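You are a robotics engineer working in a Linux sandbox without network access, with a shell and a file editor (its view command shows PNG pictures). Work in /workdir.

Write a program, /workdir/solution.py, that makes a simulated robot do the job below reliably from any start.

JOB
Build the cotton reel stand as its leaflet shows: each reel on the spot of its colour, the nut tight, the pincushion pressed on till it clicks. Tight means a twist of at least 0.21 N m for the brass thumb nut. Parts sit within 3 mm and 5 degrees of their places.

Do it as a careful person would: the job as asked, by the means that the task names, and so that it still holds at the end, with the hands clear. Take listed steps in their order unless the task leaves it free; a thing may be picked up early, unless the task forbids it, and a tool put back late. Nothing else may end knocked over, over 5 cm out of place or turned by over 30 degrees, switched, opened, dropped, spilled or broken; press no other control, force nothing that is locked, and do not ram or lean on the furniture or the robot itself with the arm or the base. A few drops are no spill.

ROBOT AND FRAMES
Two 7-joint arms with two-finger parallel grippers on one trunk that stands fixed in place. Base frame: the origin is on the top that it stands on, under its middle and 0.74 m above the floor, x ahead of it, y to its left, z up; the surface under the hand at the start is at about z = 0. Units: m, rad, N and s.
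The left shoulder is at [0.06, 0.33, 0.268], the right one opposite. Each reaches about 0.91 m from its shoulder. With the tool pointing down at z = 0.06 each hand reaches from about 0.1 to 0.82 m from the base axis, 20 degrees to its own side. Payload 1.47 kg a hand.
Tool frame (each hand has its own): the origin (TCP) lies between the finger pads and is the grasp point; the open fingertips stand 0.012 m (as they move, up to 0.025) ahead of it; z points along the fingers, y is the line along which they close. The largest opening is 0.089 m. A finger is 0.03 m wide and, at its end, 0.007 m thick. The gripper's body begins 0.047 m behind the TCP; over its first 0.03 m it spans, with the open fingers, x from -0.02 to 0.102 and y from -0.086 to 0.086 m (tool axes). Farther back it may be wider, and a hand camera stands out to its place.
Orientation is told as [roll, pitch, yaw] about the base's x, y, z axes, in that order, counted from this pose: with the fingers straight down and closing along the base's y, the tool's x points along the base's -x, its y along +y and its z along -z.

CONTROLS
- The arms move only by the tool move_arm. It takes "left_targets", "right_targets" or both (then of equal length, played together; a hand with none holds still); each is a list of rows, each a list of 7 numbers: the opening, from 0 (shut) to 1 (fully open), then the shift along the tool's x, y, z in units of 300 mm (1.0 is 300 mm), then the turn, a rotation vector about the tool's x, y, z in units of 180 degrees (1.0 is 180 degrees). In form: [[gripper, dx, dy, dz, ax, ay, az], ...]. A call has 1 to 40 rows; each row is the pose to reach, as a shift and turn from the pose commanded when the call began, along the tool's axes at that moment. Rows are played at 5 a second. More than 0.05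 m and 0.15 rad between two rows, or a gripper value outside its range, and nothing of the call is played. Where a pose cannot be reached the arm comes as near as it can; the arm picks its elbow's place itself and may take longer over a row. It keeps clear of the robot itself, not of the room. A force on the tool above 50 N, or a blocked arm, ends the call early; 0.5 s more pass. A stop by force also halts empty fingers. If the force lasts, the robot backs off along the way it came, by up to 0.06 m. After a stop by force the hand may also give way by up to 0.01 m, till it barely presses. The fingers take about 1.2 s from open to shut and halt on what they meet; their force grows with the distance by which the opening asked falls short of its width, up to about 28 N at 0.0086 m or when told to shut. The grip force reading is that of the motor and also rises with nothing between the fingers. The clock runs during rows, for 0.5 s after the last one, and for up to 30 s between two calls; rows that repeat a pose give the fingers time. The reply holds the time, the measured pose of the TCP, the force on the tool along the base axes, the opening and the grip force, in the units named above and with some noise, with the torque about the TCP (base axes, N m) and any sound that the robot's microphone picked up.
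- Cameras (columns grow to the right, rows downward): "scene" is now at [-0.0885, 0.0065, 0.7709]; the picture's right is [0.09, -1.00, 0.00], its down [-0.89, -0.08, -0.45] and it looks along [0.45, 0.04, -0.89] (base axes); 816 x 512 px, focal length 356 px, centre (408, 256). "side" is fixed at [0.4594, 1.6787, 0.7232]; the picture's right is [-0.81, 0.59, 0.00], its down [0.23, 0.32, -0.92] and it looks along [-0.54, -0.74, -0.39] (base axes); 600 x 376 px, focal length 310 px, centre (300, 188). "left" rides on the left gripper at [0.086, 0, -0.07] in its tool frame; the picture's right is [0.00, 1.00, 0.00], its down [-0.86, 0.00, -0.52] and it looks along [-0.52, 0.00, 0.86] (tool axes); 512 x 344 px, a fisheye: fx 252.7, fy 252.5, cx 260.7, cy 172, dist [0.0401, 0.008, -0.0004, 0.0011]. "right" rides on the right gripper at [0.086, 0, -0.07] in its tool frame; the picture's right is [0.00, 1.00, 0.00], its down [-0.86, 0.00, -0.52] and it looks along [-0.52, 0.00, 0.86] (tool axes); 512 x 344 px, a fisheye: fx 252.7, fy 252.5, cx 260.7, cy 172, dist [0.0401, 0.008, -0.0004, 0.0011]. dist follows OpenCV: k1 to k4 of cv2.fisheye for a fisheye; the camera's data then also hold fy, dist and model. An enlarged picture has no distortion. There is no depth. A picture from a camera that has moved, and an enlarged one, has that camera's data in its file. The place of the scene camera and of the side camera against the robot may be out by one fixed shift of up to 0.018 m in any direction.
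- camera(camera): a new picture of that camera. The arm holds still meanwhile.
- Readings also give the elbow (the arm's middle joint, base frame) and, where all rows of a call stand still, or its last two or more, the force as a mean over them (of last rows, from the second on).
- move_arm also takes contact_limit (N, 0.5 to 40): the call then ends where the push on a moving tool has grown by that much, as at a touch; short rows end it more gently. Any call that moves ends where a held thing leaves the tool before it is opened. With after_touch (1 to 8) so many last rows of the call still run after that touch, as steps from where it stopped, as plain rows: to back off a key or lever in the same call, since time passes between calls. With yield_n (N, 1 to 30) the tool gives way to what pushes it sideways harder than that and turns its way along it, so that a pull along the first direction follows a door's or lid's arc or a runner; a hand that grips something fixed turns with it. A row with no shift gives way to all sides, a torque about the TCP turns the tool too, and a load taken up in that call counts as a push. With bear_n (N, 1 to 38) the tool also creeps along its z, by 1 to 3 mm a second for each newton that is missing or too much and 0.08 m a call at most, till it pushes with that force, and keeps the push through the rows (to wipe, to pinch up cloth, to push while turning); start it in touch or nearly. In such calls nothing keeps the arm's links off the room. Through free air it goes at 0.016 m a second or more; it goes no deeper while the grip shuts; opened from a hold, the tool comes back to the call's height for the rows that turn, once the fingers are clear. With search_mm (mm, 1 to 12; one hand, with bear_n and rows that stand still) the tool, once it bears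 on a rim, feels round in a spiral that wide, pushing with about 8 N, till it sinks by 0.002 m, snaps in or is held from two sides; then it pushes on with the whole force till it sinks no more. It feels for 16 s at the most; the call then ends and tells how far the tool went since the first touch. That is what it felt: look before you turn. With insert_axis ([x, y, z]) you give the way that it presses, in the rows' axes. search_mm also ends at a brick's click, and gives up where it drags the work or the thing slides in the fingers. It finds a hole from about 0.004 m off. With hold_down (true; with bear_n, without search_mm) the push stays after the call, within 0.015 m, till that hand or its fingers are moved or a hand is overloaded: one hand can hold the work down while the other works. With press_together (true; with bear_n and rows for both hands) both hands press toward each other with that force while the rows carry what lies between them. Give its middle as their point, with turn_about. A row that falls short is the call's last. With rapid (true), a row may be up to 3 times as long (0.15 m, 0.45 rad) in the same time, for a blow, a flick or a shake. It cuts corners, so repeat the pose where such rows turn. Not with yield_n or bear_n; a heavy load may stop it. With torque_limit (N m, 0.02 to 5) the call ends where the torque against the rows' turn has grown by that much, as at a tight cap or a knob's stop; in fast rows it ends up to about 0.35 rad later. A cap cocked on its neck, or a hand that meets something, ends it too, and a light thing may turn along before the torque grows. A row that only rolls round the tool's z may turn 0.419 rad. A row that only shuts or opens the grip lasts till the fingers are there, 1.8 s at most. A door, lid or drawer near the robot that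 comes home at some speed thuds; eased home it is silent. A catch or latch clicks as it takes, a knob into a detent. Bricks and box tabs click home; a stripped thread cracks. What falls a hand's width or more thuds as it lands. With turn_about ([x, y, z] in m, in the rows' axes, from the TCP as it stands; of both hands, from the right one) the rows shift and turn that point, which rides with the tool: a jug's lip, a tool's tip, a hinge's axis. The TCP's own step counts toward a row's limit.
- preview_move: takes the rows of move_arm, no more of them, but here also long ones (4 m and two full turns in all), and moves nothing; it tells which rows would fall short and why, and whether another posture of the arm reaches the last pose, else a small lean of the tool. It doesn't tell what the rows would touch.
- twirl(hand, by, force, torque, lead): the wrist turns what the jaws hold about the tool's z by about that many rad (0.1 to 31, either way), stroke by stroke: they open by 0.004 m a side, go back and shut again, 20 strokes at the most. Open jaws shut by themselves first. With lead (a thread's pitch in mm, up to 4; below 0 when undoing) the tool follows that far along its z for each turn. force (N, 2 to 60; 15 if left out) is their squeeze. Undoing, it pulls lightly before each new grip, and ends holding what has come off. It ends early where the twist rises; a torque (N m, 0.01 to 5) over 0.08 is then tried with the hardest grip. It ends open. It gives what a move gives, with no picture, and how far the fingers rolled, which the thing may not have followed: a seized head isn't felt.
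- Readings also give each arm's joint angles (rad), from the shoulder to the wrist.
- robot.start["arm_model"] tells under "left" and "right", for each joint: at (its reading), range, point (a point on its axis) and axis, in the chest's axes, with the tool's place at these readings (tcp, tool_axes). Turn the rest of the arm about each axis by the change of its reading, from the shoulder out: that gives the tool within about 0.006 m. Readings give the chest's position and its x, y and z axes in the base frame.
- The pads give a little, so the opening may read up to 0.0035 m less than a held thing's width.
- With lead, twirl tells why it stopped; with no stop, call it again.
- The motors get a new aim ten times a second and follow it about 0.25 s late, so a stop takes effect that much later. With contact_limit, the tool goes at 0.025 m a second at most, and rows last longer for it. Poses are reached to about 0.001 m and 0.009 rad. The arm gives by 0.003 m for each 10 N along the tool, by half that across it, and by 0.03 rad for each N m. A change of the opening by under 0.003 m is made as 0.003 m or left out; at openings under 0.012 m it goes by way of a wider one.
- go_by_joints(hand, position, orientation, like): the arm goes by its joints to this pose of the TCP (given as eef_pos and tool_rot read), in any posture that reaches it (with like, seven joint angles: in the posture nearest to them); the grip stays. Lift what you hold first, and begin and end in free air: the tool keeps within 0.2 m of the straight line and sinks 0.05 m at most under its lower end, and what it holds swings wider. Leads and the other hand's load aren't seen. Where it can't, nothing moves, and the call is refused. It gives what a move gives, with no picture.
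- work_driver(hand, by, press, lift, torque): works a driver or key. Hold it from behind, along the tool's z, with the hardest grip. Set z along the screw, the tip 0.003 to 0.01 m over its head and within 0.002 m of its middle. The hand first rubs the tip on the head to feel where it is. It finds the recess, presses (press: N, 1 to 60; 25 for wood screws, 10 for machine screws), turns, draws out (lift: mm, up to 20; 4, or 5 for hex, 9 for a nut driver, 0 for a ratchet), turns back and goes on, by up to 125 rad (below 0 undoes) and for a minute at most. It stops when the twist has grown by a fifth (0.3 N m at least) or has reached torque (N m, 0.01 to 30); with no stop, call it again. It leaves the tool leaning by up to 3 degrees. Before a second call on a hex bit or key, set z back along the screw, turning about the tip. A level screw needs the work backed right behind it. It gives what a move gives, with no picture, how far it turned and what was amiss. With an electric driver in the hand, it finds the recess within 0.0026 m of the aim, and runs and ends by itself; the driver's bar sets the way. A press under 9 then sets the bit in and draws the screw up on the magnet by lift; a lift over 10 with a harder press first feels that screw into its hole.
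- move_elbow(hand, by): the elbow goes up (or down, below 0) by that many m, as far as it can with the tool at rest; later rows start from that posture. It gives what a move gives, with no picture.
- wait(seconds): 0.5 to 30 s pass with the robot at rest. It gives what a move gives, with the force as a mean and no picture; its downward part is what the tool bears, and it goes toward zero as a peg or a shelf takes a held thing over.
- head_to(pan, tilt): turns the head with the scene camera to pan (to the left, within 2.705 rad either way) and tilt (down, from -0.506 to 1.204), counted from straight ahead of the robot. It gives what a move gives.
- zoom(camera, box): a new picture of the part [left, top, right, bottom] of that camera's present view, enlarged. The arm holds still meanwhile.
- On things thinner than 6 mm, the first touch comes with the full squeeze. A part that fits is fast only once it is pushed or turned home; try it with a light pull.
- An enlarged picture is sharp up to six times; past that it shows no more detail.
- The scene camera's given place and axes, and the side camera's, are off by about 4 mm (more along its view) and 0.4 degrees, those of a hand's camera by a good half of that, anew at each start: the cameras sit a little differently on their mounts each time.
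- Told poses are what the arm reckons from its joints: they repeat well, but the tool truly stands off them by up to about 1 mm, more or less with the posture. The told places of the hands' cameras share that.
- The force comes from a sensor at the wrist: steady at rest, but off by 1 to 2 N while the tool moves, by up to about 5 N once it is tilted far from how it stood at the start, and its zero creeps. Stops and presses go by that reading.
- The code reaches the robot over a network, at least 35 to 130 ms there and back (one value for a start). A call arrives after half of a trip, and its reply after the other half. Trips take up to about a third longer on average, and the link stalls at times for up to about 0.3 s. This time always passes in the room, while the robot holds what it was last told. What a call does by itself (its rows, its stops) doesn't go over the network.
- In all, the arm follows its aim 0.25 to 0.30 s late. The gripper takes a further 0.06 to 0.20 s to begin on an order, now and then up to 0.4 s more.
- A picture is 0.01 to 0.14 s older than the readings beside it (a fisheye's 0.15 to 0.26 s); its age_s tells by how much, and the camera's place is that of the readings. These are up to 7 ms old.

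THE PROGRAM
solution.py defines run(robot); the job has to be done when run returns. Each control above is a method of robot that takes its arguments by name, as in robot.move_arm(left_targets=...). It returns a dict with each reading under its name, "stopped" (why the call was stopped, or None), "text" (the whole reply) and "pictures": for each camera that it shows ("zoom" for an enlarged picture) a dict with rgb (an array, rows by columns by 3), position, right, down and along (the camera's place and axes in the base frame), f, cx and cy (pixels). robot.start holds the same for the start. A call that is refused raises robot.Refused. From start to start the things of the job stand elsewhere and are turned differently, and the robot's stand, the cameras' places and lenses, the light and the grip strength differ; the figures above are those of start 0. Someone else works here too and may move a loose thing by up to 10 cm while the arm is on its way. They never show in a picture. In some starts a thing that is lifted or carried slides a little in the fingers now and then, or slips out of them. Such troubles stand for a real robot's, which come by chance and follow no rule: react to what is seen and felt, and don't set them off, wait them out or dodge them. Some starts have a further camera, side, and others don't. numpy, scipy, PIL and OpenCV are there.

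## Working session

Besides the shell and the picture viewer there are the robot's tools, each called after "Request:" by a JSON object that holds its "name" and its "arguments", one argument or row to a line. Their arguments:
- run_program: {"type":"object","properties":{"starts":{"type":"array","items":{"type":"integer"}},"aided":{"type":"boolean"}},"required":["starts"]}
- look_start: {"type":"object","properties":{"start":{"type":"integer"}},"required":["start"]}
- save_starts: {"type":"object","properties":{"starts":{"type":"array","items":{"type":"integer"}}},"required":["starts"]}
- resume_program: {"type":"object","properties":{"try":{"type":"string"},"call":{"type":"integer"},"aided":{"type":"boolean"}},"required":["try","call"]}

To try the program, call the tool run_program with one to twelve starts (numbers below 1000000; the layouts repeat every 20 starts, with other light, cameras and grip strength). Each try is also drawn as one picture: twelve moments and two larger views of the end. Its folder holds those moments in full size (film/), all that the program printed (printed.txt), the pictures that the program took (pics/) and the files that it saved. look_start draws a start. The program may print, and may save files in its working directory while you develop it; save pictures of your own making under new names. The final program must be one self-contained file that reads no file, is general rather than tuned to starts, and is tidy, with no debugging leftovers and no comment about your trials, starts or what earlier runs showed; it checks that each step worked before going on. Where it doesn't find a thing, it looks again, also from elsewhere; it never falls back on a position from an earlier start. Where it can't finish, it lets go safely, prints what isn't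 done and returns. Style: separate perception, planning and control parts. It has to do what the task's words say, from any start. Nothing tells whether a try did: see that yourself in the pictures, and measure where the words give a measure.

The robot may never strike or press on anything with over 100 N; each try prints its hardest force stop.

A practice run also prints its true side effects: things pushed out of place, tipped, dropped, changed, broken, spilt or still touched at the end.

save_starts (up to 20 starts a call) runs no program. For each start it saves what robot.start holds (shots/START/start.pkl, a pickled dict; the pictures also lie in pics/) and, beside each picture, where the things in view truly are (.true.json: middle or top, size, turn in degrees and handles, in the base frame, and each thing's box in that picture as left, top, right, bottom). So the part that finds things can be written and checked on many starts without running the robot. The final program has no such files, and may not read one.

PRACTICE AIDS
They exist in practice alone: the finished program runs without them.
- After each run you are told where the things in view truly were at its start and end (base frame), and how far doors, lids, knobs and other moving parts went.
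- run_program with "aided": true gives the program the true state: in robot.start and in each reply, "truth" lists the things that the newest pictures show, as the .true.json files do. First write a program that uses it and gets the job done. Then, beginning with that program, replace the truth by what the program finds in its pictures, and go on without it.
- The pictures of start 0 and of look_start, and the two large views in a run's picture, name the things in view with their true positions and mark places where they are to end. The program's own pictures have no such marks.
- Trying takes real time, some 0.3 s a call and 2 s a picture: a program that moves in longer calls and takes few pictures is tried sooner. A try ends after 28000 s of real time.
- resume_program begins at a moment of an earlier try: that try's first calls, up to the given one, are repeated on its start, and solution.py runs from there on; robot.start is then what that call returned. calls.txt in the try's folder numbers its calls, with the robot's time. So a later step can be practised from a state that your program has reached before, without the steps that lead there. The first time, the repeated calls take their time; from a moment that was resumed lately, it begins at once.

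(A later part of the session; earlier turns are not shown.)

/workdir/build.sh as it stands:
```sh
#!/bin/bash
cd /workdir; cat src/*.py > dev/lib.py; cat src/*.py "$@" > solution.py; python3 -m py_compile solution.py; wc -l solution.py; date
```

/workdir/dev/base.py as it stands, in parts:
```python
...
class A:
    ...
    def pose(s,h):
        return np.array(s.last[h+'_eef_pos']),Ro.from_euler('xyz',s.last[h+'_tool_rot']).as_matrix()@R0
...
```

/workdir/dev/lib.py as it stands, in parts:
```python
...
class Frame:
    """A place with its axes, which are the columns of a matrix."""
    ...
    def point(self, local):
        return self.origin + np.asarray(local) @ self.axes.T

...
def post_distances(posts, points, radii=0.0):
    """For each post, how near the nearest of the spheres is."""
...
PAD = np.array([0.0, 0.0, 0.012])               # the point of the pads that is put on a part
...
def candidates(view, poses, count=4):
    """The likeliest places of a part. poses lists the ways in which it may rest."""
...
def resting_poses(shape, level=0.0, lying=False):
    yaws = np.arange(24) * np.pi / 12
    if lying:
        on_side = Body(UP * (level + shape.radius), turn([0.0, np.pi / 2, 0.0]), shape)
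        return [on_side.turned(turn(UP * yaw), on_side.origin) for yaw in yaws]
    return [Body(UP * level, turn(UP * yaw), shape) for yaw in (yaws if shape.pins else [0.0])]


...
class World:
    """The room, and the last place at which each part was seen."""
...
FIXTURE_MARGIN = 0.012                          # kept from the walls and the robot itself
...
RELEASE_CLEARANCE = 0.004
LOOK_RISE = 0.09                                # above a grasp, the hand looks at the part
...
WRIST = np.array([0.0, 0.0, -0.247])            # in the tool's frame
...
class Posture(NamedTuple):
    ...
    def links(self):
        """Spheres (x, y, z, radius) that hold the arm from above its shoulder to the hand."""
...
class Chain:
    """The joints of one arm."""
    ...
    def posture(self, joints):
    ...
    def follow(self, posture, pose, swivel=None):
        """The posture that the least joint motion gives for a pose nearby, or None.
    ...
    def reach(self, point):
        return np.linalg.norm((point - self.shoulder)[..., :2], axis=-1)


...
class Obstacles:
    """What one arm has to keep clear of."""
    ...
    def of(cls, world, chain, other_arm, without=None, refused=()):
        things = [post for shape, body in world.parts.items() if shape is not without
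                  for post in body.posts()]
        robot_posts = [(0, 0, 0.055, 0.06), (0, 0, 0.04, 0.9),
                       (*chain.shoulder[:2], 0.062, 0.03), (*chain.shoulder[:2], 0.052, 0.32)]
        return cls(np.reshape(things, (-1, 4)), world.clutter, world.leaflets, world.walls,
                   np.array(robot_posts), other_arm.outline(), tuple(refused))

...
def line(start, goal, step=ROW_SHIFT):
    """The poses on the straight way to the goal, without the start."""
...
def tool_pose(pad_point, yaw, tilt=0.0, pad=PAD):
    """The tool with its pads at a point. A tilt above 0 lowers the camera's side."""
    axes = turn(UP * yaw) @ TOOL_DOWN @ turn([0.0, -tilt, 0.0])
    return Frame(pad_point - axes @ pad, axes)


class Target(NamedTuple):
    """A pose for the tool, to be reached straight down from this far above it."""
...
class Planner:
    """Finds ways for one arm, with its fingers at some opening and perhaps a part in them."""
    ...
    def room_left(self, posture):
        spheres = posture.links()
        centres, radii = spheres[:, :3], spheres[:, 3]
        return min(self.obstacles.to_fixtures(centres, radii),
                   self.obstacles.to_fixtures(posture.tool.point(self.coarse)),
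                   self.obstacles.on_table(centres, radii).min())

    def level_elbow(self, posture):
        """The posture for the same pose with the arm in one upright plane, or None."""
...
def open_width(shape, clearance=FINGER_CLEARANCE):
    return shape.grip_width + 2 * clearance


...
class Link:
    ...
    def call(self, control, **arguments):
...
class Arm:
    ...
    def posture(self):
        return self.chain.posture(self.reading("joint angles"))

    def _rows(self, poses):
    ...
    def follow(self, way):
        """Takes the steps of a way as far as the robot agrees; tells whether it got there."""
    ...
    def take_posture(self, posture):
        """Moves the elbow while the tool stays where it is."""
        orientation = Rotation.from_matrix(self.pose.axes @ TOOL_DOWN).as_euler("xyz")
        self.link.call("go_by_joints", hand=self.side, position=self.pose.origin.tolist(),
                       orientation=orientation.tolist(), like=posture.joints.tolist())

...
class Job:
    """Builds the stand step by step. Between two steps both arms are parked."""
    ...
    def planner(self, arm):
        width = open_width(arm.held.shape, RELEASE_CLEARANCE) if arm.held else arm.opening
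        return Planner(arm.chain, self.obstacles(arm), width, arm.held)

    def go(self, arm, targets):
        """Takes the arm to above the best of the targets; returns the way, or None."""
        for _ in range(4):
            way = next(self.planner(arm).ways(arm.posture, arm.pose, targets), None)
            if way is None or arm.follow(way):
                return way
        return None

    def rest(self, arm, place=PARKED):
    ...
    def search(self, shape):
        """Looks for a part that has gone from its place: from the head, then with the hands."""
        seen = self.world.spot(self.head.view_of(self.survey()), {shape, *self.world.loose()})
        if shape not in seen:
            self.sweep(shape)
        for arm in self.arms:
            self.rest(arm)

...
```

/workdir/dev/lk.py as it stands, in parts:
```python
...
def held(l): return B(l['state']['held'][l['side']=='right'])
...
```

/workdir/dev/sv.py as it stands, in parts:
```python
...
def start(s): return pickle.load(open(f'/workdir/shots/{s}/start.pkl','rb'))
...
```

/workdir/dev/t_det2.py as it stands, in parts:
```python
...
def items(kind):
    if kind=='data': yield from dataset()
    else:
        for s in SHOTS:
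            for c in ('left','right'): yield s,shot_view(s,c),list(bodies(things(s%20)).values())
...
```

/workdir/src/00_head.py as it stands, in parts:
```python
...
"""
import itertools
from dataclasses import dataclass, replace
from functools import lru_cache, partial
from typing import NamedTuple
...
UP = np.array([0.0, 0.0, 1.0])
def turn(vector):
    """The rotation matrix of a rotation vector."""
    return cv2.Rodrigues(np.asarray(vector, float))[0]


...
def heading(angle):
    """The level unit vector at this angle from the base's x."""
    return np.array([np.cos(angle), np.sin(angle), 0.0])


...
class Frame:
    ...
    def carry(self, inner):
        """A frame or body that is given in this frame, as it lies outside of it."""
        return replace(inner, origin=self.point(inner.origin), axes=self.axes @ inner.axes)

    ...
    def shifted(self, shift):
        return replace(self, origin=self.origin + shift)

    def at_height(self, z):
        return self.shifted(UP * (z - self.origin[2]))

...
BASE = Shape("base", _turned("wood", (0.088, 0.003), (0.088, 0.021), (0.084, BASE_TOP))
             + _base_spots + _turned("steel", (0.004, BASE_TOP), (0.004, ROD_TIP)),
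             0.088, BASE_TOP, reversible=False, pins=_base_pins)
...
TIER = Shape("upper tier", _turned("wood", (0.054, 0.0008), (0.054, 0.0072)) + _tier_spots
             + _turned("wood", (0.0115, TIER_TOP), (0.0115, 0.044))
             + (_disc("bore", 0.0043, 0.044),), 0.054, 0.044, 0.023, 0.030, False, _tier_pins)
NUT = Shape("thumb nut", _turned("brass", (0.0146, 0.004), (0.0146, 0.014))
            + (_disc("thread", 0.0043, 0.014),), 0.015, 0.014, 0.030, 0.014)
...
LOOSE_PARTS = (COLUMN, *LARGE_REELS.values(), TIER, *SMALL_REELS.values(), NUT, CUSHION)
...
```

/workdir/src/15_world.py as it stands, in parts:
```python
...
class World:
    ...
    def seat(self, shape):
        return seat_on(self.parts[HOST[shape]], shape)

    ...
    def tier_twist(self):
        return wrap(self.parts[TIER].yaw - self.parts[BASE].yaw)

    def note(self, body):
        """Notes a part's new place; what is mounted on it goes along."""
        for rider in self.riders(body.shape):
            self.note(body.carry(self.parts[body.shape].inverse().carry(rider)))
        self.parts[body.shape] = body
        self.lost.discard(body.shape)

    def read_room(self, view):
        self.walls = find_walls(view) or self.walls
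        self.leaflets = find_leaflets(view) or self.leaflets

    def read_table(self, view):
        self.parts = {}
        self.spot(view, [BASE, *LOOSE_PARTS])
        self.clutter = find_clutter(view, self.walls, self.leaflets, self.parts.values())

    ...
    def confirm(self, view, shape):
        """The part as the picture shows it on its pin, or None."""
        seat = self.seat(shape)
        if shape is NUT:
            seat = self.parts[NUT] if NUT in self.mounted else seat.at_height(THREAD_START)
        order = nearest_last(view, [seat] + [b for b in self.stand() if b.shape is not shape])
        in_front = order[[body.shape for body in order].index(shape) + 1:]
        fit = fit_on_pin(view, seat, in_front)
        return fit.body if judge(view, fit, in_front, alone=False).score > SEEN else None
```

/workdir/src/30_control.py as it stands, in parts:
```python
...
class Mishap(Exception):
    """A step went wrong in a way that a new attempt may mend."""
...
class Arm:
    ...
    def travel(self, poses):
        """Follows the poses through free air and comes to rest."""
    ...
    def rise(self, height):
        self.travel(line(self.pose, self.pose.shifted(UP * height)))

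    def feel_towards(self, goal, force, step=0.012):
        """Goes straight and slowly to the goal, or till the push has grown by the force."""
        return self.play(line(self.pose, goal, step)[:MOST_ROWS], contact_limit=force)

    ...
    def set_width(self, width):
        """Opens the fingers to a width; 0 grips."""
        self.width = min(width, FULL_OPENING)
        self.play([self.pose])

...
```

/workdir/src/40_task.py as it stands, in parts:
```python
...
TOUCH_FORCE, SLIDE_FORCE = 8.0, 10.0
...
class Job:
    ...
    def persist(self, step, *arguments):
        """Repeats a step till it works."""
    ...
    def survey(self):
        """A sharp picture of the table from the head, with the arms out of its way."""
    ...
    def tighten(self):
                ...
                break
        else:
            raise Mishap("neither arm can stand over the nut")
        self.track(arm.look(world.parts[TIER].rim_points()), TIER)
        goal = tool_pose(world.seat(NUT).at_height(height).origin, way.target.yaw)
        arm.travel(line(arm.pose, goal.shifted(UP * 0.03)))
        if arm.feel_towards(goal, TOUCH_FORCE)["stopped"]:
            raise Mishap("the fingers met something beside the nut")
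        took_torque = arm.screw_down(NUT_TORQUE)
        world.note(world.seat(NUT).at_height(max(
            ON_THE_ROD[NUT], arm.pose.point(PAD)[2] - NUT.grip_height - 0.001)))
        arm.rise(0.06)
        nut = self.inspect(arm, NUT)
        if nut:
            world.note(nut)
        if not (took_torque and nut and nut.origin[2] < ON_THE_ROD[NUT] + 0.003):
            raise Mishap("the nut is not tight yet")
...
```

View /tmp/m.png

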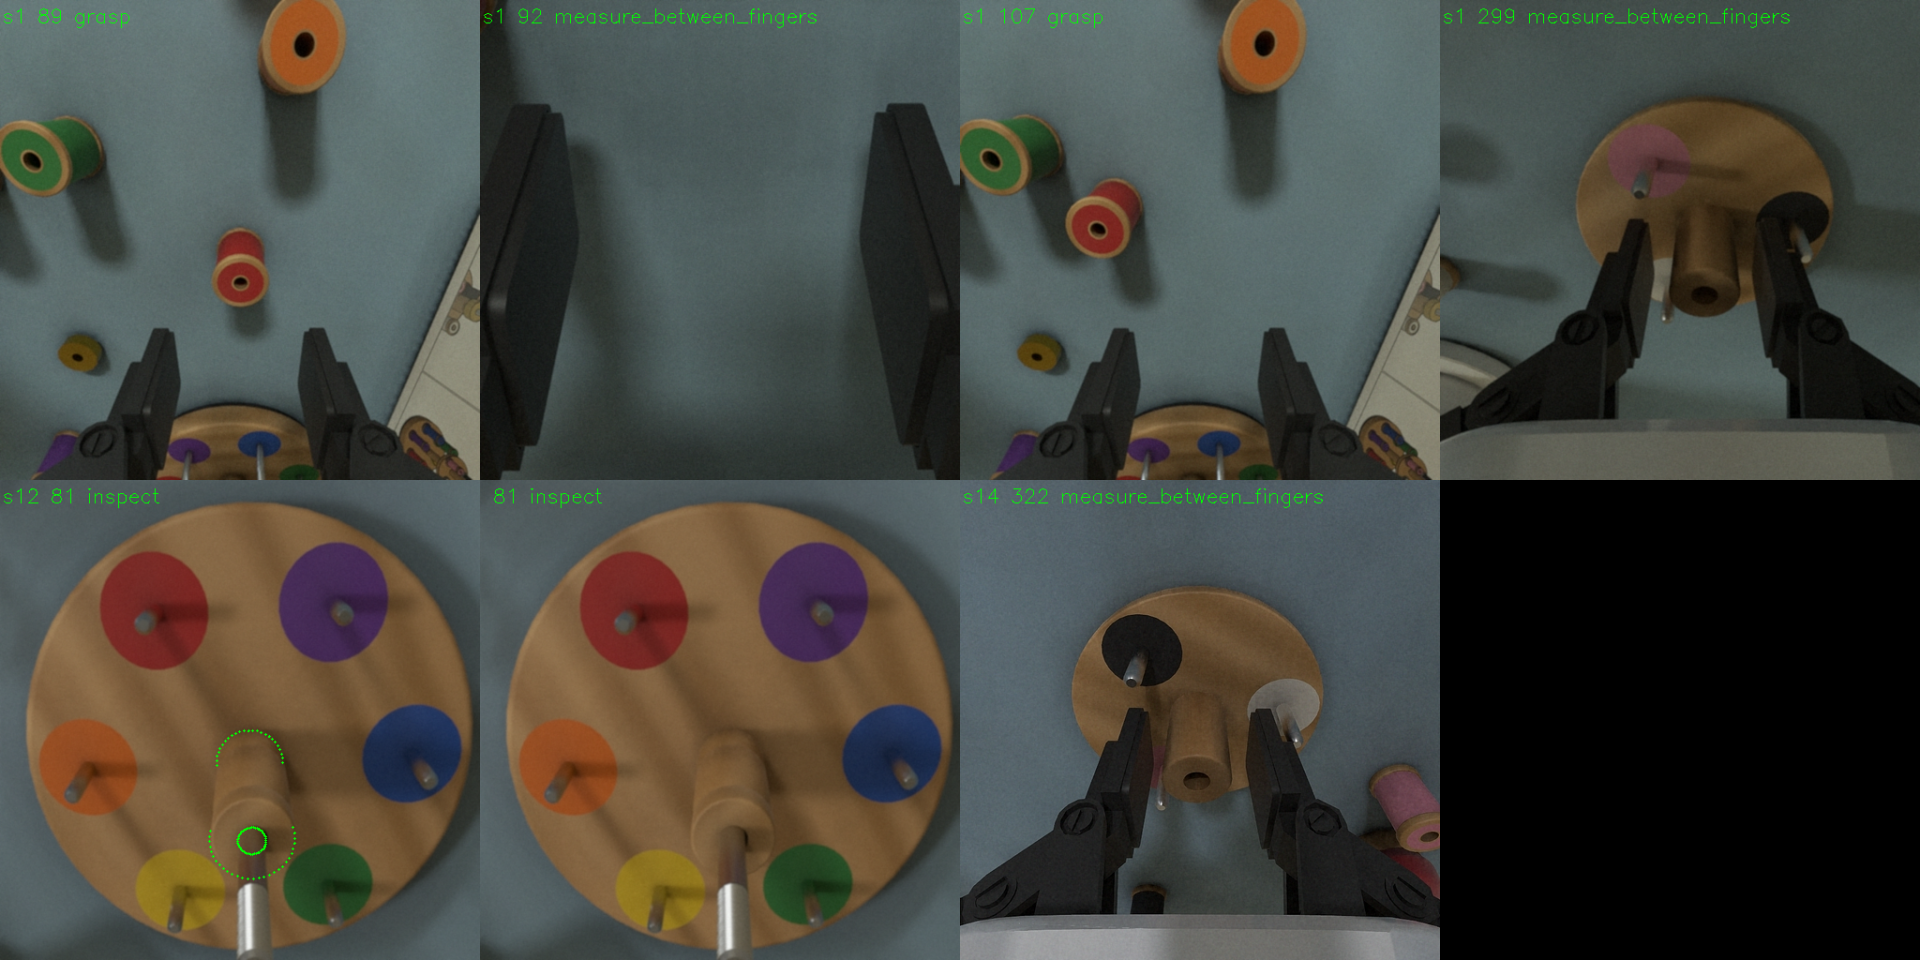

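```bash
cd /workdir; cat > dev/probe_run.py <<'EOF'

def run(robot):
    import pickle
    job = Job(robot); w = job.world; w.walls = (2.0, -2.0)
    w.clutter = np.array([(x, y, .03, .1) for x in np.arange(.0, .7, .05) for y in np.arange(-.6, .7, .05)])
    out = []
    for arm in job.arms: job.rest(arm)
    arm = job.arms[1]; sh = arm.chain.shoulder * [1, 1, 0]
    for tilt in (0.0, -.3, .3, -.6, .58, -.9):
        for yaw in np.arange(-6, 6) * np.pi / 6:
            b = .4
            t = tool_pose(sh + .23 * heading(b) + UP * .02, b + yaw, tilt)
            way = job.go(arm, [Target(t.shifted(UP * .2))])
            if not way: continue
            level = job.planner(arm).level_elbow(arm.posture)
            try:
                if level and abs(arm.posture.joints[2]) > .15: arm.take_posture(level)
            except Mishap: pass
            poses = line(arm.pose, t) + [t.shifted(-heading(b) * .005 * k) for k in range(1, 33)]
            reply = job.link.call("preview_move", **arm._rows(poses))
            out.append((tilt, yaw, arm.posture.joints, [(p.origin, p.axes) for p in poses], reply))
    pickle.dump((out, robot.start["arm_model"], robot.start["chest position"], job.arms[0].posture.joints), open("probe.pkl", "wb"))
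EOF
./build.sh dev/probe_run.py; python -c "
import sys; sys.path.insert(0,'dev')
from layouts import things
import pickle
print(pickle.load(open('shots/1/start.pkl','rb'))['arm_model']['right']['point'])"
```

```text
2036 solution.py
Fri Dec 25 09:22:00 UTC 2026
[[0.06, -0.33, 0.0], [0.06, -0.33, 0.0], [-0.0447, -0.1823, 0.2304], [0.0004, -0.1902, 0.256], [0.3231, -0.3287, 0.2566], [0.3231, -0.3287, 0.2566], [0.3902, -0.3645, 0.1596]]
```

Request:
{"name": "run_program", "arguments": {
  "starts": [5],
  "aided": true
}}

```text
start 5: the program crashed; ended at 28 s after 24 calls; force stops 0; side effects: none; picture: runs/017_start5/film.png
truly, at the start (base frame, m): reel stand base middle [0.276, 0.058, 0.09], turned 74.0 degrees; red cotton reel middle [0.164, 0.265, 0.023], turned -7.0 degrees; orange cotton reel middle [0.465, 0.032, 0.023], turned -122.0 degrees; yellow cotton reel middle [0.401, 0.216, 0.023], turned -78.0 degrees; green cotton reel middle [0.461, 0.122, 0.023], turned -76.0 degrees; blue cotton reel middle [0.412, 0.364, 0.023], turned -122.0 degrees; purple cotton reel middle [0.458, 0.197, 0.023], turned -30.0 degrees; small white cotton reel middle [0.261, -0.144, 0.016], turned -107.0 degrees; small black cotton reel middle [0.117, 0.042, 0.016], turned 80.0 degrees; small pink cotton reel middle [0.179, -0.214, 0.016], turned 102.0 degrees; turned column middle [0.234, 0.358, 0.04], turned 28.0 degrees; upper tier middle [0.466, -0.214, 0.022], turned -169.0 degrees; brass thumb nut middle [0.456, -0.1, 0.007], turned -174.0 degrees; pincushion middle [0.324, -0.284, 0.019], turned -137.0 degrees; reel stand leaflet middle [0.628, 0.091, 0.133], turned -88.0 degrees; red peg middle [0.401, 0.58, 0.065], turned 90.0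 degrees
truly, at the end (base frame, m): reel stand base middle [0.276, 0.058, 0.09], turned 74.0 degrees; red cotton reel middle [0.164, 0.265, 0.023], turned -7.0 degrees; orange cotton reel middle [0.465, 0.032, 0.023], turned -122.0 degrees; yellow cotton reel middle [0.401, 0.216, 0.023], turned -78.0 degrees; green cotton reel middle [0.461, 0.122, 0.023], turned -76.0 degrees; blue cotton reel middle [0.412, 0.364, 0.023], turned -122.0 degrees; purple cotton reel middle [0.458, 0.197, 0.023], turned -30.0 degrees; small white cotton reel middle [0.261, -0.144, 0.016], turned -107.0 degrees; small black cotton reel middle [0.117, 0.042, 0.016], turned 80.0 degrees; small pink cotton reel middle [0.179, -0.214, 0.016], turned 102.0 degrees; turned column middle [0.234, 0.358, 0.04], turned 28.0 degrees; upper tier middle [0.466, -0.214, 0.022], turned -169.0 degrees; brass thumb nut middle [0.456, -0.1, 0.007], turned -174.0 degrees; pincushion middle [0.324, -0.284, 0.019], turned -137.0 degrees; red peg middle [0.401, 0.58, 0.065], turned 90.0 degrees
Traceback (most recent call last):
  File "solution.py", line 2027, in run
    way = job.go(arm, [Target(t.shifted(UP * .2))])
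  File "solution.py", line 1678, in go
    if way is None or arm.follow(way):
                      ~~~~~~~~~~^^^^^
  File "solution.py", line 1545, in follow
    self.travel(leg)
    ~~~~~~~~~~~^^^^^
  File "solution.py", line 1534, in travel
    raise Mishap(f"the {self.side} arm was stopped: {reply['stopped']}")
<run_path>.Mishap: the right arm was stopped: stopped in row 3 (right hand): the arm was blocked (forearm on something outside); the commanded pose is now the measured one
```

```bash
cd /workdir; sed -i 's/w.walls = (2.0, -2.0)/job.find_room(); print(w.walls)/' dev/probe_run.py; ./build.sh dev/probe_run.py
```

```text
2036 solution.py
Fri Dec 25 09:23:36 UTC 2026
```

Request:
{"name": "run_program", "arguments": {
  "starts": [14],
  "aided": true
}}

```text
start 14: the program ran to its end; ended at 247 s after 243 calls; force stops 0; side effects: none; picture: runs/018_start14/film.png
truly, at the start (base frame, m): reel stand base middle [0.248, -0.099, 0.09], turned 14.0 degrees; red cotton reel middle [0.326, 0.145, 0.023], turned -22.0 degrees; orange cotton reel middle [0.344, 0.09, 0.023], turned -173.0 degrees; yellow cotton reel middle [0.162, 0.142, 0.023], turned -64.0 degrees; green cotton reel middle [0.466, 0.071, 0.023], turned 8.0 degrees; blue cotton reel middle [0.258, -0.274, 0.023], turned -102.0 degrees; purple cotton reel middle [0.414, -0.25, 0.023], turned -26.0 degrees; small white cotton reel middle [0.539, -0.487, 0.016], turned 146.0 degrees; small black cotton reel middle [0.253, -0.588, 0.016], turned -2.0 degrees; small pink cotton reel middle [0.396, -0.463, 0.016], turned -87.0 degrees; turned column middle [0.4, -0.103, 0.04], turned -136.0 degrees; upper tier middle [0.286, -0.412, 0.022], turned -25.0 degrees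; brass thumb nut middle [0.184, -0.557, 0.007], turned -1.0 degrees; pincushion middle [0.407, -0.528, 0.019], turned 37.0 degrees; reel stand leaflet middle [0.565, -0.2, 0.133], turned -89.0 degrees; red peg middle [0.408, 0.33, 0.065], turned 90.0 degrees
truly, at the end (base frame, m): reel stand base middle [0.248, -0.099, 0.09], turned 14.0 degrees; red cotton reel middle [0.326, 0.145, 0.023], turned -22.0 degrees; orange cotton reel middle [0.344, 0.09, 0.023], turned -173.0 degrees; yellow cotton reel middle [0.162, 0.142, 0.023], turned -64.0 degrees; green cotton reel middle [0.466, 0.071, 0.023], turned 8.0 degrees; blue cotton reel middle [0.258, -0.274, 0.023], turned -102.0 degrees; purple cotton reel middle [0.414, -0.25, 0.023], turned -26.0 degrees; small white cotton reel middle [0.539, -0.487, 0.016], turned 146.0 degrees; small black cotton reel middle [0.253, -0.588, 0.016], turned -2.0 degrees; small pink cotton reel middle [0.396, -0.463, 0.016], turned -87.0 degrees; turned column middle [0.4, -0.103, 0.04], turned -136.0 degrees; upper tier middle [0.286, -0.412, 0.022], turned -25.0 degrees; brass thumb nut middle [0.184, -0.557, 0.007], turned -1.0 degrees; pincushion middle [0.407, -0.528, 0.019], turned 37.0 degrees; reel stand leaflet middle [0.565, -0.2, 0.133], turned -89.0 degrees; red peg middle [0.351, 0.39, 0.065], turned 90.0 degrees
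(0.7060000000000002, -0.8100000000000003)
```

```bash
cd /workdir/dev; cat > t_probe.py <<'EOF'
from lib import *
import pickle,re
np.set_printoptions(precision=3,suppress=True,linewidth=200)
out,model,chest,jl=pickle.load(open('../runs/018_start14/probe.pkl','rb'))
ch=Chain(model['right'],chest); left=Chain(model['left'],chest).posture(jl)
W=World(); W.walls=(.706,-.81)
ob=Obstacles.of(W,ch,left); pl=Planner(ch,ob,.0888)
for tilt,yaw,j,poses,reply in out:
    poses=[Frame(*p) for p in poses]; m=re.search(r'\(row (\d+): ([^;]*);',reply)
    k=int(m.group(1))-1 if m else None
    P=ch.posture(j); mine=None; at=None
    for i,p in enumerate(poses):
        Q=ch.follow(P,p)
        if Q is None:
            if mine is None: mine=(i,'ik')
            break
        P=Q
        if mine is None and pl.room_left(P)<FIXTURE_MARGIN: mine=(i,'room')
        if i==k: at=P
    r=lambda i: round(ch.reach(poses[i].point(PAD))*1000)
    if k is None or (mine and mine[0]<=k): continue
    s=f'{tilt:5.2f} {np.degrees(yaw):5.0f} robot {r(k)} row {k} {m.group(2)[-14:]} mine {mine and (r(mine[0]),mine[1])}'
    if at:
        L=at.links(); d=[post_distances(ob.robot_posts,L[i:i+1,:3],L[i,3]).min() for i in range(len(L))]
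        h=post_distances(ob.robot_posts,at.tool.point(pl.coarse))
        s+=f' links {np.argmin(d)} {min(d):.3f} hand {h[2:]} wrist {ch.reach(at.tool.point(WRIST)):.3f} j {at.joints.round(2)}'
    print(s)
print(len(out))
EOF
python t_probe.py
```

```text
Traceback (most recent call last):
  File "/workdir/dev/t_probe.py", line 9, in <module>
    poses=[Frame(*p) for p in poses]; m=re.search(r'\(row (\d+): ([^;]*);',reply)
                                        ~~~~~~~~~^^^^^^^^^^^^^^^^^^^^^^^^^^^^^^^^
TypeError: expected string or bytes-like object, got 'dict'
```

```bash
cd /workdir/dev; python - <<'EOF'
import pickle,collections
out,*_=pickle.load(open('../runs/018_start14/probe.pkl','rb'))
print(collections.Counter(type(o[4]).__name__ for o in out))
for o in out:
    if isinstance(o[4],dict): print(o[0],o[1],{k:(v if k!='pictures' else list(v)) for k,v in o[4].items()}); break
print([o[4] for o in out if isinstance(o[4],str)][:2])
EOF
```

```text
Counter({'dict': 60})
0.0 -3.141592653589793 {'stopped': None, 'text': 'right hand would fall short: row 18, 19, 20, 21, 22, 23, 24, 25, 26, 27, 28, 29, 30, 31, 32, 33, 34, 35, 36, 37 (row 18: joint 2, 4 at its end (1 is at the shoulder); short by 0.005 m and 0.035 rad; no clear posture reaches the last pose from here)', 'right hand would fall short': 'row 18, 19, 20, 21, 22, 23, 24, 25, 26, 27, 28, 29, 30, 31, 32, 33, 34, 35, 36, 37 (row 18: joint 2, 4 at its end (1 is at the shoulder); short by 0.005 m and 0.035 rad; no clear posture reaches the last pose from here)', 'truth': [{'name': 'reel stand base', 'centre': [0.248, -0.099, 0.09], 'size': [0.176, 0.176, 0.179], 'yaw': 14.0, 'tilt': 0, 'foot_top_z': [0.0, 0.179]}, {'name': 'red cotton reel', 'centre': [0.326, 0.145, 0.023], 'size': [0.032, 0.032, 0.045], 'yaw':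 -22.0, 'tilt': 0, 'foot_top_z': [0.0, 0.045]}, {'name': 'orange cotton reel', 'centre': [0.344, 0.09, 0.023], 'size': [0.032, 0.032, 0.045], 'yaw': -173.0, 'tilt': 0, 'foot_top_z': [0.0, 0.045]}, {'name': 'yellow cotton reel', 'centre': [0.162, 0.142, 0.023], 'size': [0.032, 0.032, 0.045], 'yaw': -64.0, 'tilt': 0, 'foot_top_z': [0.0, 0.045]}, {'name': 'green cotton reel', 'centre': [0.466, 0.071, 0.023], 'size': [0.032, 0.032, 0.045], 'yaw': 8.0, 'tilt': 0, 'foot_top_z': [0.0, 0.045]}, {'name': 'blue cotton reel', 'centre': [0.258, -0.274, 0.023], 'size': [0.032, 0.032, 0.045], 'yaw': -102.0, 'tilt': 0, 'foot_top_z': [0.0, 0.045]}, {'name': 'purple cotton reel', 'centre': [0.414, -0.25, 0.023], 'size': [0.032, 0.032, 0.045], 'yaw': -26.0, 'tilt': 0, 'foot_top_z': [0.0, 0.045]}, {'name': 'small white cotton reel', 'centre': [0.539, -0.487, 0.016], 'size': [0.026, 0.026, 0.032], 'yaw': 146.0, 'tilt': 0, 'foot_top_z': [0.0, 0.032]}, {'name': 'small black cotton reel', 'centre': [0.253, -0.588, 0.016], 'size': [0.026, 0.026, 0.032], 'yaw': -2.0, 'tilt': 0, 'foot_top_z': [0.0, 0.032]}, {'name': 'small pink cotton reel', 'centre': [0.396, -0.463, 0.016], 'size': [0.026, 0.026, 0.032], 'yaw': -87.0, 'tilt': 0, 'foot_top_z': [0.0, 0.032]}, {'name': 'turned column', 'centre': [0.4, -0.103, 0.04], 'size': [0.026, 0.026, 0.08], 'yaw': -136.0, 'tilt': 0, 'foot_top_z': [0.0, 0.08]}, {'name': 'upper tier', 'centre': [0.286, -0.412, 0.022], 'size': [0.108, 0.105, 0.044], 'yaw': -25.0, 'tilt': 0, 'foot_top_z': [0.0, 0.044]}, {'name': 'brass thumb nut', 'centre': [0.184, -0.557, 0.007], 'size': [0.03, 0.03, 0.014], 'yaw': -1.0, 'tilt': 0, 'foot_top_z': [0.0, 0.014]}, {'name': 'pincushion', 'centre': [0.407, -0.528, 0.019], 'size': [0.048, 0.048, 0.038], 'yaw': 37.0, 'tilt': 0, 'foot_top_z':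 [0.0, 0.038]}, {'name': 'reel stand leaflet', 'centre': [0.565, -0.2, 0.133], 'size': [0.42, 0.193, 0.265], 'yaw': -89.0, 'tilt': 0, 'foot_top_z': [0.0, 0.265]}, {'name': 'red peg', 'centre': [0.351, 0.39, 0.065], 'size': [0.022, 0.022, 0.11], 'yaw': 90.0, 'tilt': 0, 'foot_top_z': [0.01, 0.12]}], 'pictures': []}
[]
```

```bash
cd /workdir/dev; sed -i "s/;',reply)/;',reply['text'])/" t_probe.py; python t_probe.py
```

```text
-0.60   -90 robot 155 row 19 e robot's body mine (150, 'ik') links 10 0.021 hand [0.026 0.019] wrist 0.213 j [-0.1  -0.34 -0.14  3.1   0.59  0.85 -2.69]
-0.60   -60 robot 125 row 25 e robot's body mine (115, 'room') links 10 0.042 hand [0.01 0.02] wrist 0.235 j [ 0.01 -0.27 -0.13  3.03  0.33  0.93 -2.87]
-0.60    60 robot 120 row 26 e robot's body mine (115, 'room') links 10 0.037 hand [0.005 0.015] wrist 0.231 j [ 0.8  -0.29  0.13  3.04 -0.32  0.94  2.87]
 0.58  -180 robot 75 row 35 e robot's body mine (70, 'ik') links 10 0.021 hand [0.01 0.02] wrist 0.217 j [ 0.4  -0.37  0.    3.09  0.    0.99 -0.  ]
 0.58  -120 robot 120 row 26 e robot's body mine (115, 'room') links 10 0.032 hand [0.005 0.015] wrist 0.227 j [ 0.72 -0.32  0.21  3.06 -0.28  0.92 -0.31]
 0.58   120 robot 125 row 25 e robot's body mine (115, 'room') links 10 0.038 hand [0.01 0.02] wrist 0.231 j [-0.14 -0.29  0.06  3.04  0.39  0.94  0.24]
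 0.58   150 robot 105 row 29 e robot's body mine (95, 'room') links 10 0.045 hand [0.01 0.02] wrist 0.239 j [ 0.01 -0.27  0.13  3.02  0.21  0.97  0.08]
-0.90  -120 robot 185 row 13 e robot's body mine (160, 'room') links 5 0.025 hand [0.031 0.024] wrist 0.195 j [-0.48 -0.09 -0.06  3.06  1.05  0.97 -2.96]
-0.90   -90 robot 145 row 21 e robot's body mine (130, 'ik') links 0 0.078 hand [0.014 0.013] wrist 0.249 j [-0.39  0.03 -0.07  2.91  0.63  1.06 -2.99]
-0.90    90 robot 135 row 23 e robot's body mine (130, 'ik') links 15 0.046 hand [0.012 0.005] wrist 0.244 j [ 1.04  0.01  0.26  2.93 -0.6   1.06  3.  ]
-0.90   120 robot 185 row 13 e robot's body mine (160, 'ik') links 4 0.024 hand [0.031 0.024] wrist 0.195 j [ 1.07 -0.09  0.27  3.07 -1.03  0.95  2.94]
60
```

```bash
cd /workdir && cat > dev/ed.py <<'EOF'
def sub(p,*pairs):
    p='/workdir/src/'+p
    s=open(p).read()
    for a,b in pairs:
        if isinstance(a,tuple):
            assert s.count(a[0])==1,(p,a,s.count(a[0]))
            i=s.index(a[0]); j=s.index(a[1],i) if a[1] else len(s); s=s[:i]+b+s[j:]
        else:
            assert s.count(a)==1,(p,a,s.count(a))
            s=s.replace(a,b)
    open(p,'w').write(s)
EOF
python - <<'EOF'
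import sys; sys.path.insert(0,'dev')
from ed import sub
sub('00_head.py',("import itertools\n","import itertools\nimport re\n"))
sub('30_control.py',('''any(sound in reply.get("heard", "") for sound in ("snap", "click"))''','''bool(re.search(r"heard:.*(snap|click)", reply["text"]))'''))
sub('15_world.py',
 (('    def lose(self','    def read_room('),'''    def note_drop(self, body):
        """Notes where a part left the fingers; where it came to rest has yet to be seen."""
        self.note(body)
        self.lost.add(body.shape)
        self.fallen.add(body.shape)

'''))
s=open('src/40_task.py').read()
import re
s=re.sub(r'world\.lose\((\w+)\)',r'world.lost.add(\1)',s); open('src/40_task.py','w').write(s)
sub('40_task.py',
 ("self.world.lose(arm.held.shape, fallen=True)","self.world.note_drop(arm.pose.carry(arm.held).at_height(0.0))"),
 ("world.lose(shape, fallen=True)","world.note_drop(world.seat(shape))"),
 ('''            if shape in world.fallen and self.is_in_place(self.nearest_arm(), shape):
''','''            over_pin = np.linalg.norm((world.parts[shape].origin - world.seat(shape).origin)[:2]) < 0.02
            if over_pin and self.is_in_place(self.nearest_arm(), shape):
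'''),
 ('''            if shape is NUT:
                self.persist(self.tighten)
''','''            if shape is TIER:
                self.persist(self.square_tier)
            if shape is NUT:
                self.persist(self.tighten)
'''),
 ('''    def press_home(self):''','''    def grip_on_stand(self, body):
        """Brings a hand's open fingers round a part on the stand; returns the arm."""
        shape = body.shape
        arm = self.stand_over(body, open_width(shape, RELEASE_CLEARANCE))
        goal = arm.pose.at_height(body.origin[2] + shape.grip_height + PAD[2])
        if arm.feel_towards(goal, TOUCH_FORCE)["stopped"]:
            raise Mishap(f"the fingers met something beside the {shape.name}")
        return arm

    def square_tier(self):
        """Turns the tier on the rod if its spots do not line up with those of the base."""
        world = self.world
        if abs(world.tier_twist()) < TWIST_TOLERANCE:
            return
        arm = self.grip_on_stand(world.parts[TIER])
        back = partial(Frame.turned, rotation=turn(UP * -world.tier_twist()),
                       pivot=world.seat(TIER).origin)
        arm.set_width(0.0)
        arm.travel(line(arm.pose, back(arm.pose)))
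        arm.set_width(open_width(TIER, RELEASE_CLEARANCE))
        world.note(back(world.parts[TIER]))
        arm.rise(LOOK_RISE)
        if not self.is_in_place(arm, TIER) or abs(world.tier_twist()) > TWIST_TOLERANCE:
            raise Mishap("the upper tier is still turned")
        self.rest(arm)

    def press_home(self):'''),
 (('        arm = self.stand_over(world.parts[NUT], open_width','        took_torque'),'''        arm = self.grip_on_stand(world.parts[NUT])
'''),
 ("HEIGHT_TOLERANCE = 0.003\n","HEIGHT_TOLERANCE, TWIST_TOLERANCE = 0.003, 0.04\n"))
EOF
./build.sh dev/log.py; cd dev; cat > t_mem.py <<'EOF'
from sv import *
import resource,time
def m(t): print(t,resource.getrusage(resource.RUSAGE_SELF).ru_maxrss//1024,'MB',round(time.process_time(),1),'s')
m('import')
d,whole,v=survey(19); m('survey')
W=World(); W.read_room(whole); m('room')
W.read_table(v); m('table'); print(len(W.parts),v.rgb.shape,{k:x.dtype for k,x in v._likeness.items()}.values().__repr__()[:80])
EOF
python t_mem.py
```

```text
2172 solution.py
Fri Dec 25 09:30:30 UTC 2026
import 91 MB 1.0 s
survey 285 MB 1.5 s
room 403 MB 2.0 s
table 434 MB 38.0 s
14 (1280, 2040, 3) dict_values([dtype('float32'), dtype('float32'), dtype('float32'), dtype('float3
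```

```bash
cd /workdir/dev; cat > /tmp/p.py <<'EOF'
import sys; sys.path.insert(0,'/workdir/dev')
from sv import *
import cProfile,pstats,time
d,whole,v=survey(19)
W=World(); W.read_room(whole)
pr=cProfile.Profile(); t=time.time(); pr.enable(); W.read_table(v); pr.disable(); print(time.time()-t,time.process_time())
pstats.Stats(pr).sort_stats('tottime').print_stats(12)
for sh in (BASE,*LOOSE_PARTS):
    t=time.time(); candidates(v,resting_poses(sh)); print(sh.name,round(time.time()-t,1),end='; ')
EOF
python /tmp/p.py | cut -c1-250 | grep -v "^$"
```

```text
31.94433093070984 33.881572282
         9288652 function calls (9287149 primitive calls) in 31.880 seconds
   Ordered by: internal time
   List reduced from 346 to 12 due to restriction <12>
   ncalls  tottime  percall  cumtime  percall filename:lineno(function)
    24252   11.940    0.000   11.940    0.000 {matchTemplate}
   784130    2.211    0.000    2.336    0.000 /workdir/dev/lib.py:87(point)
   736062    1.958    0.000    3.940    0.000 /workdir/dev/lib.py:125(middle)
   141226    1.728    0.000    1.728    0.000 {method 'reduce' of 'numpy.ufunc' objects}
     4833    1.240    0.000   20.670    0.004 /workdir/dev/lib.py:461(resemblance)
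       13    0.869    0.067    1.939    0.149 /workdir/dev/lib.py:375(_compare)
   358057    0.818    0.000    6.303    0.000 /workdir/dev/lib.py:532(<genexpr>)
    47392    0.716    0.000    0.716    0.000 /workdir/dev/lib.py:317(project)
   128642    0.550    0.000    0.550    0.000 /workdir/dev/lib.py:411(circle)
    24482    0.519    0.000    0.863    0.000 /workdir/dev/lib.py:449(cut)
     9671    0.390    0.000    0.390    0.000 {dilate}
base 1.0; column 3.1; red reel 0.5; orange reel 0.7; yellow reel 0.2; green reel 0.2; blue reel 0.2; purple reel 0.2; upper tier 10.2; small white reel 5.4; small black reel 2.1; small pink reel 0.7; thumb nut 0.1; pincushion 0.9; 
```

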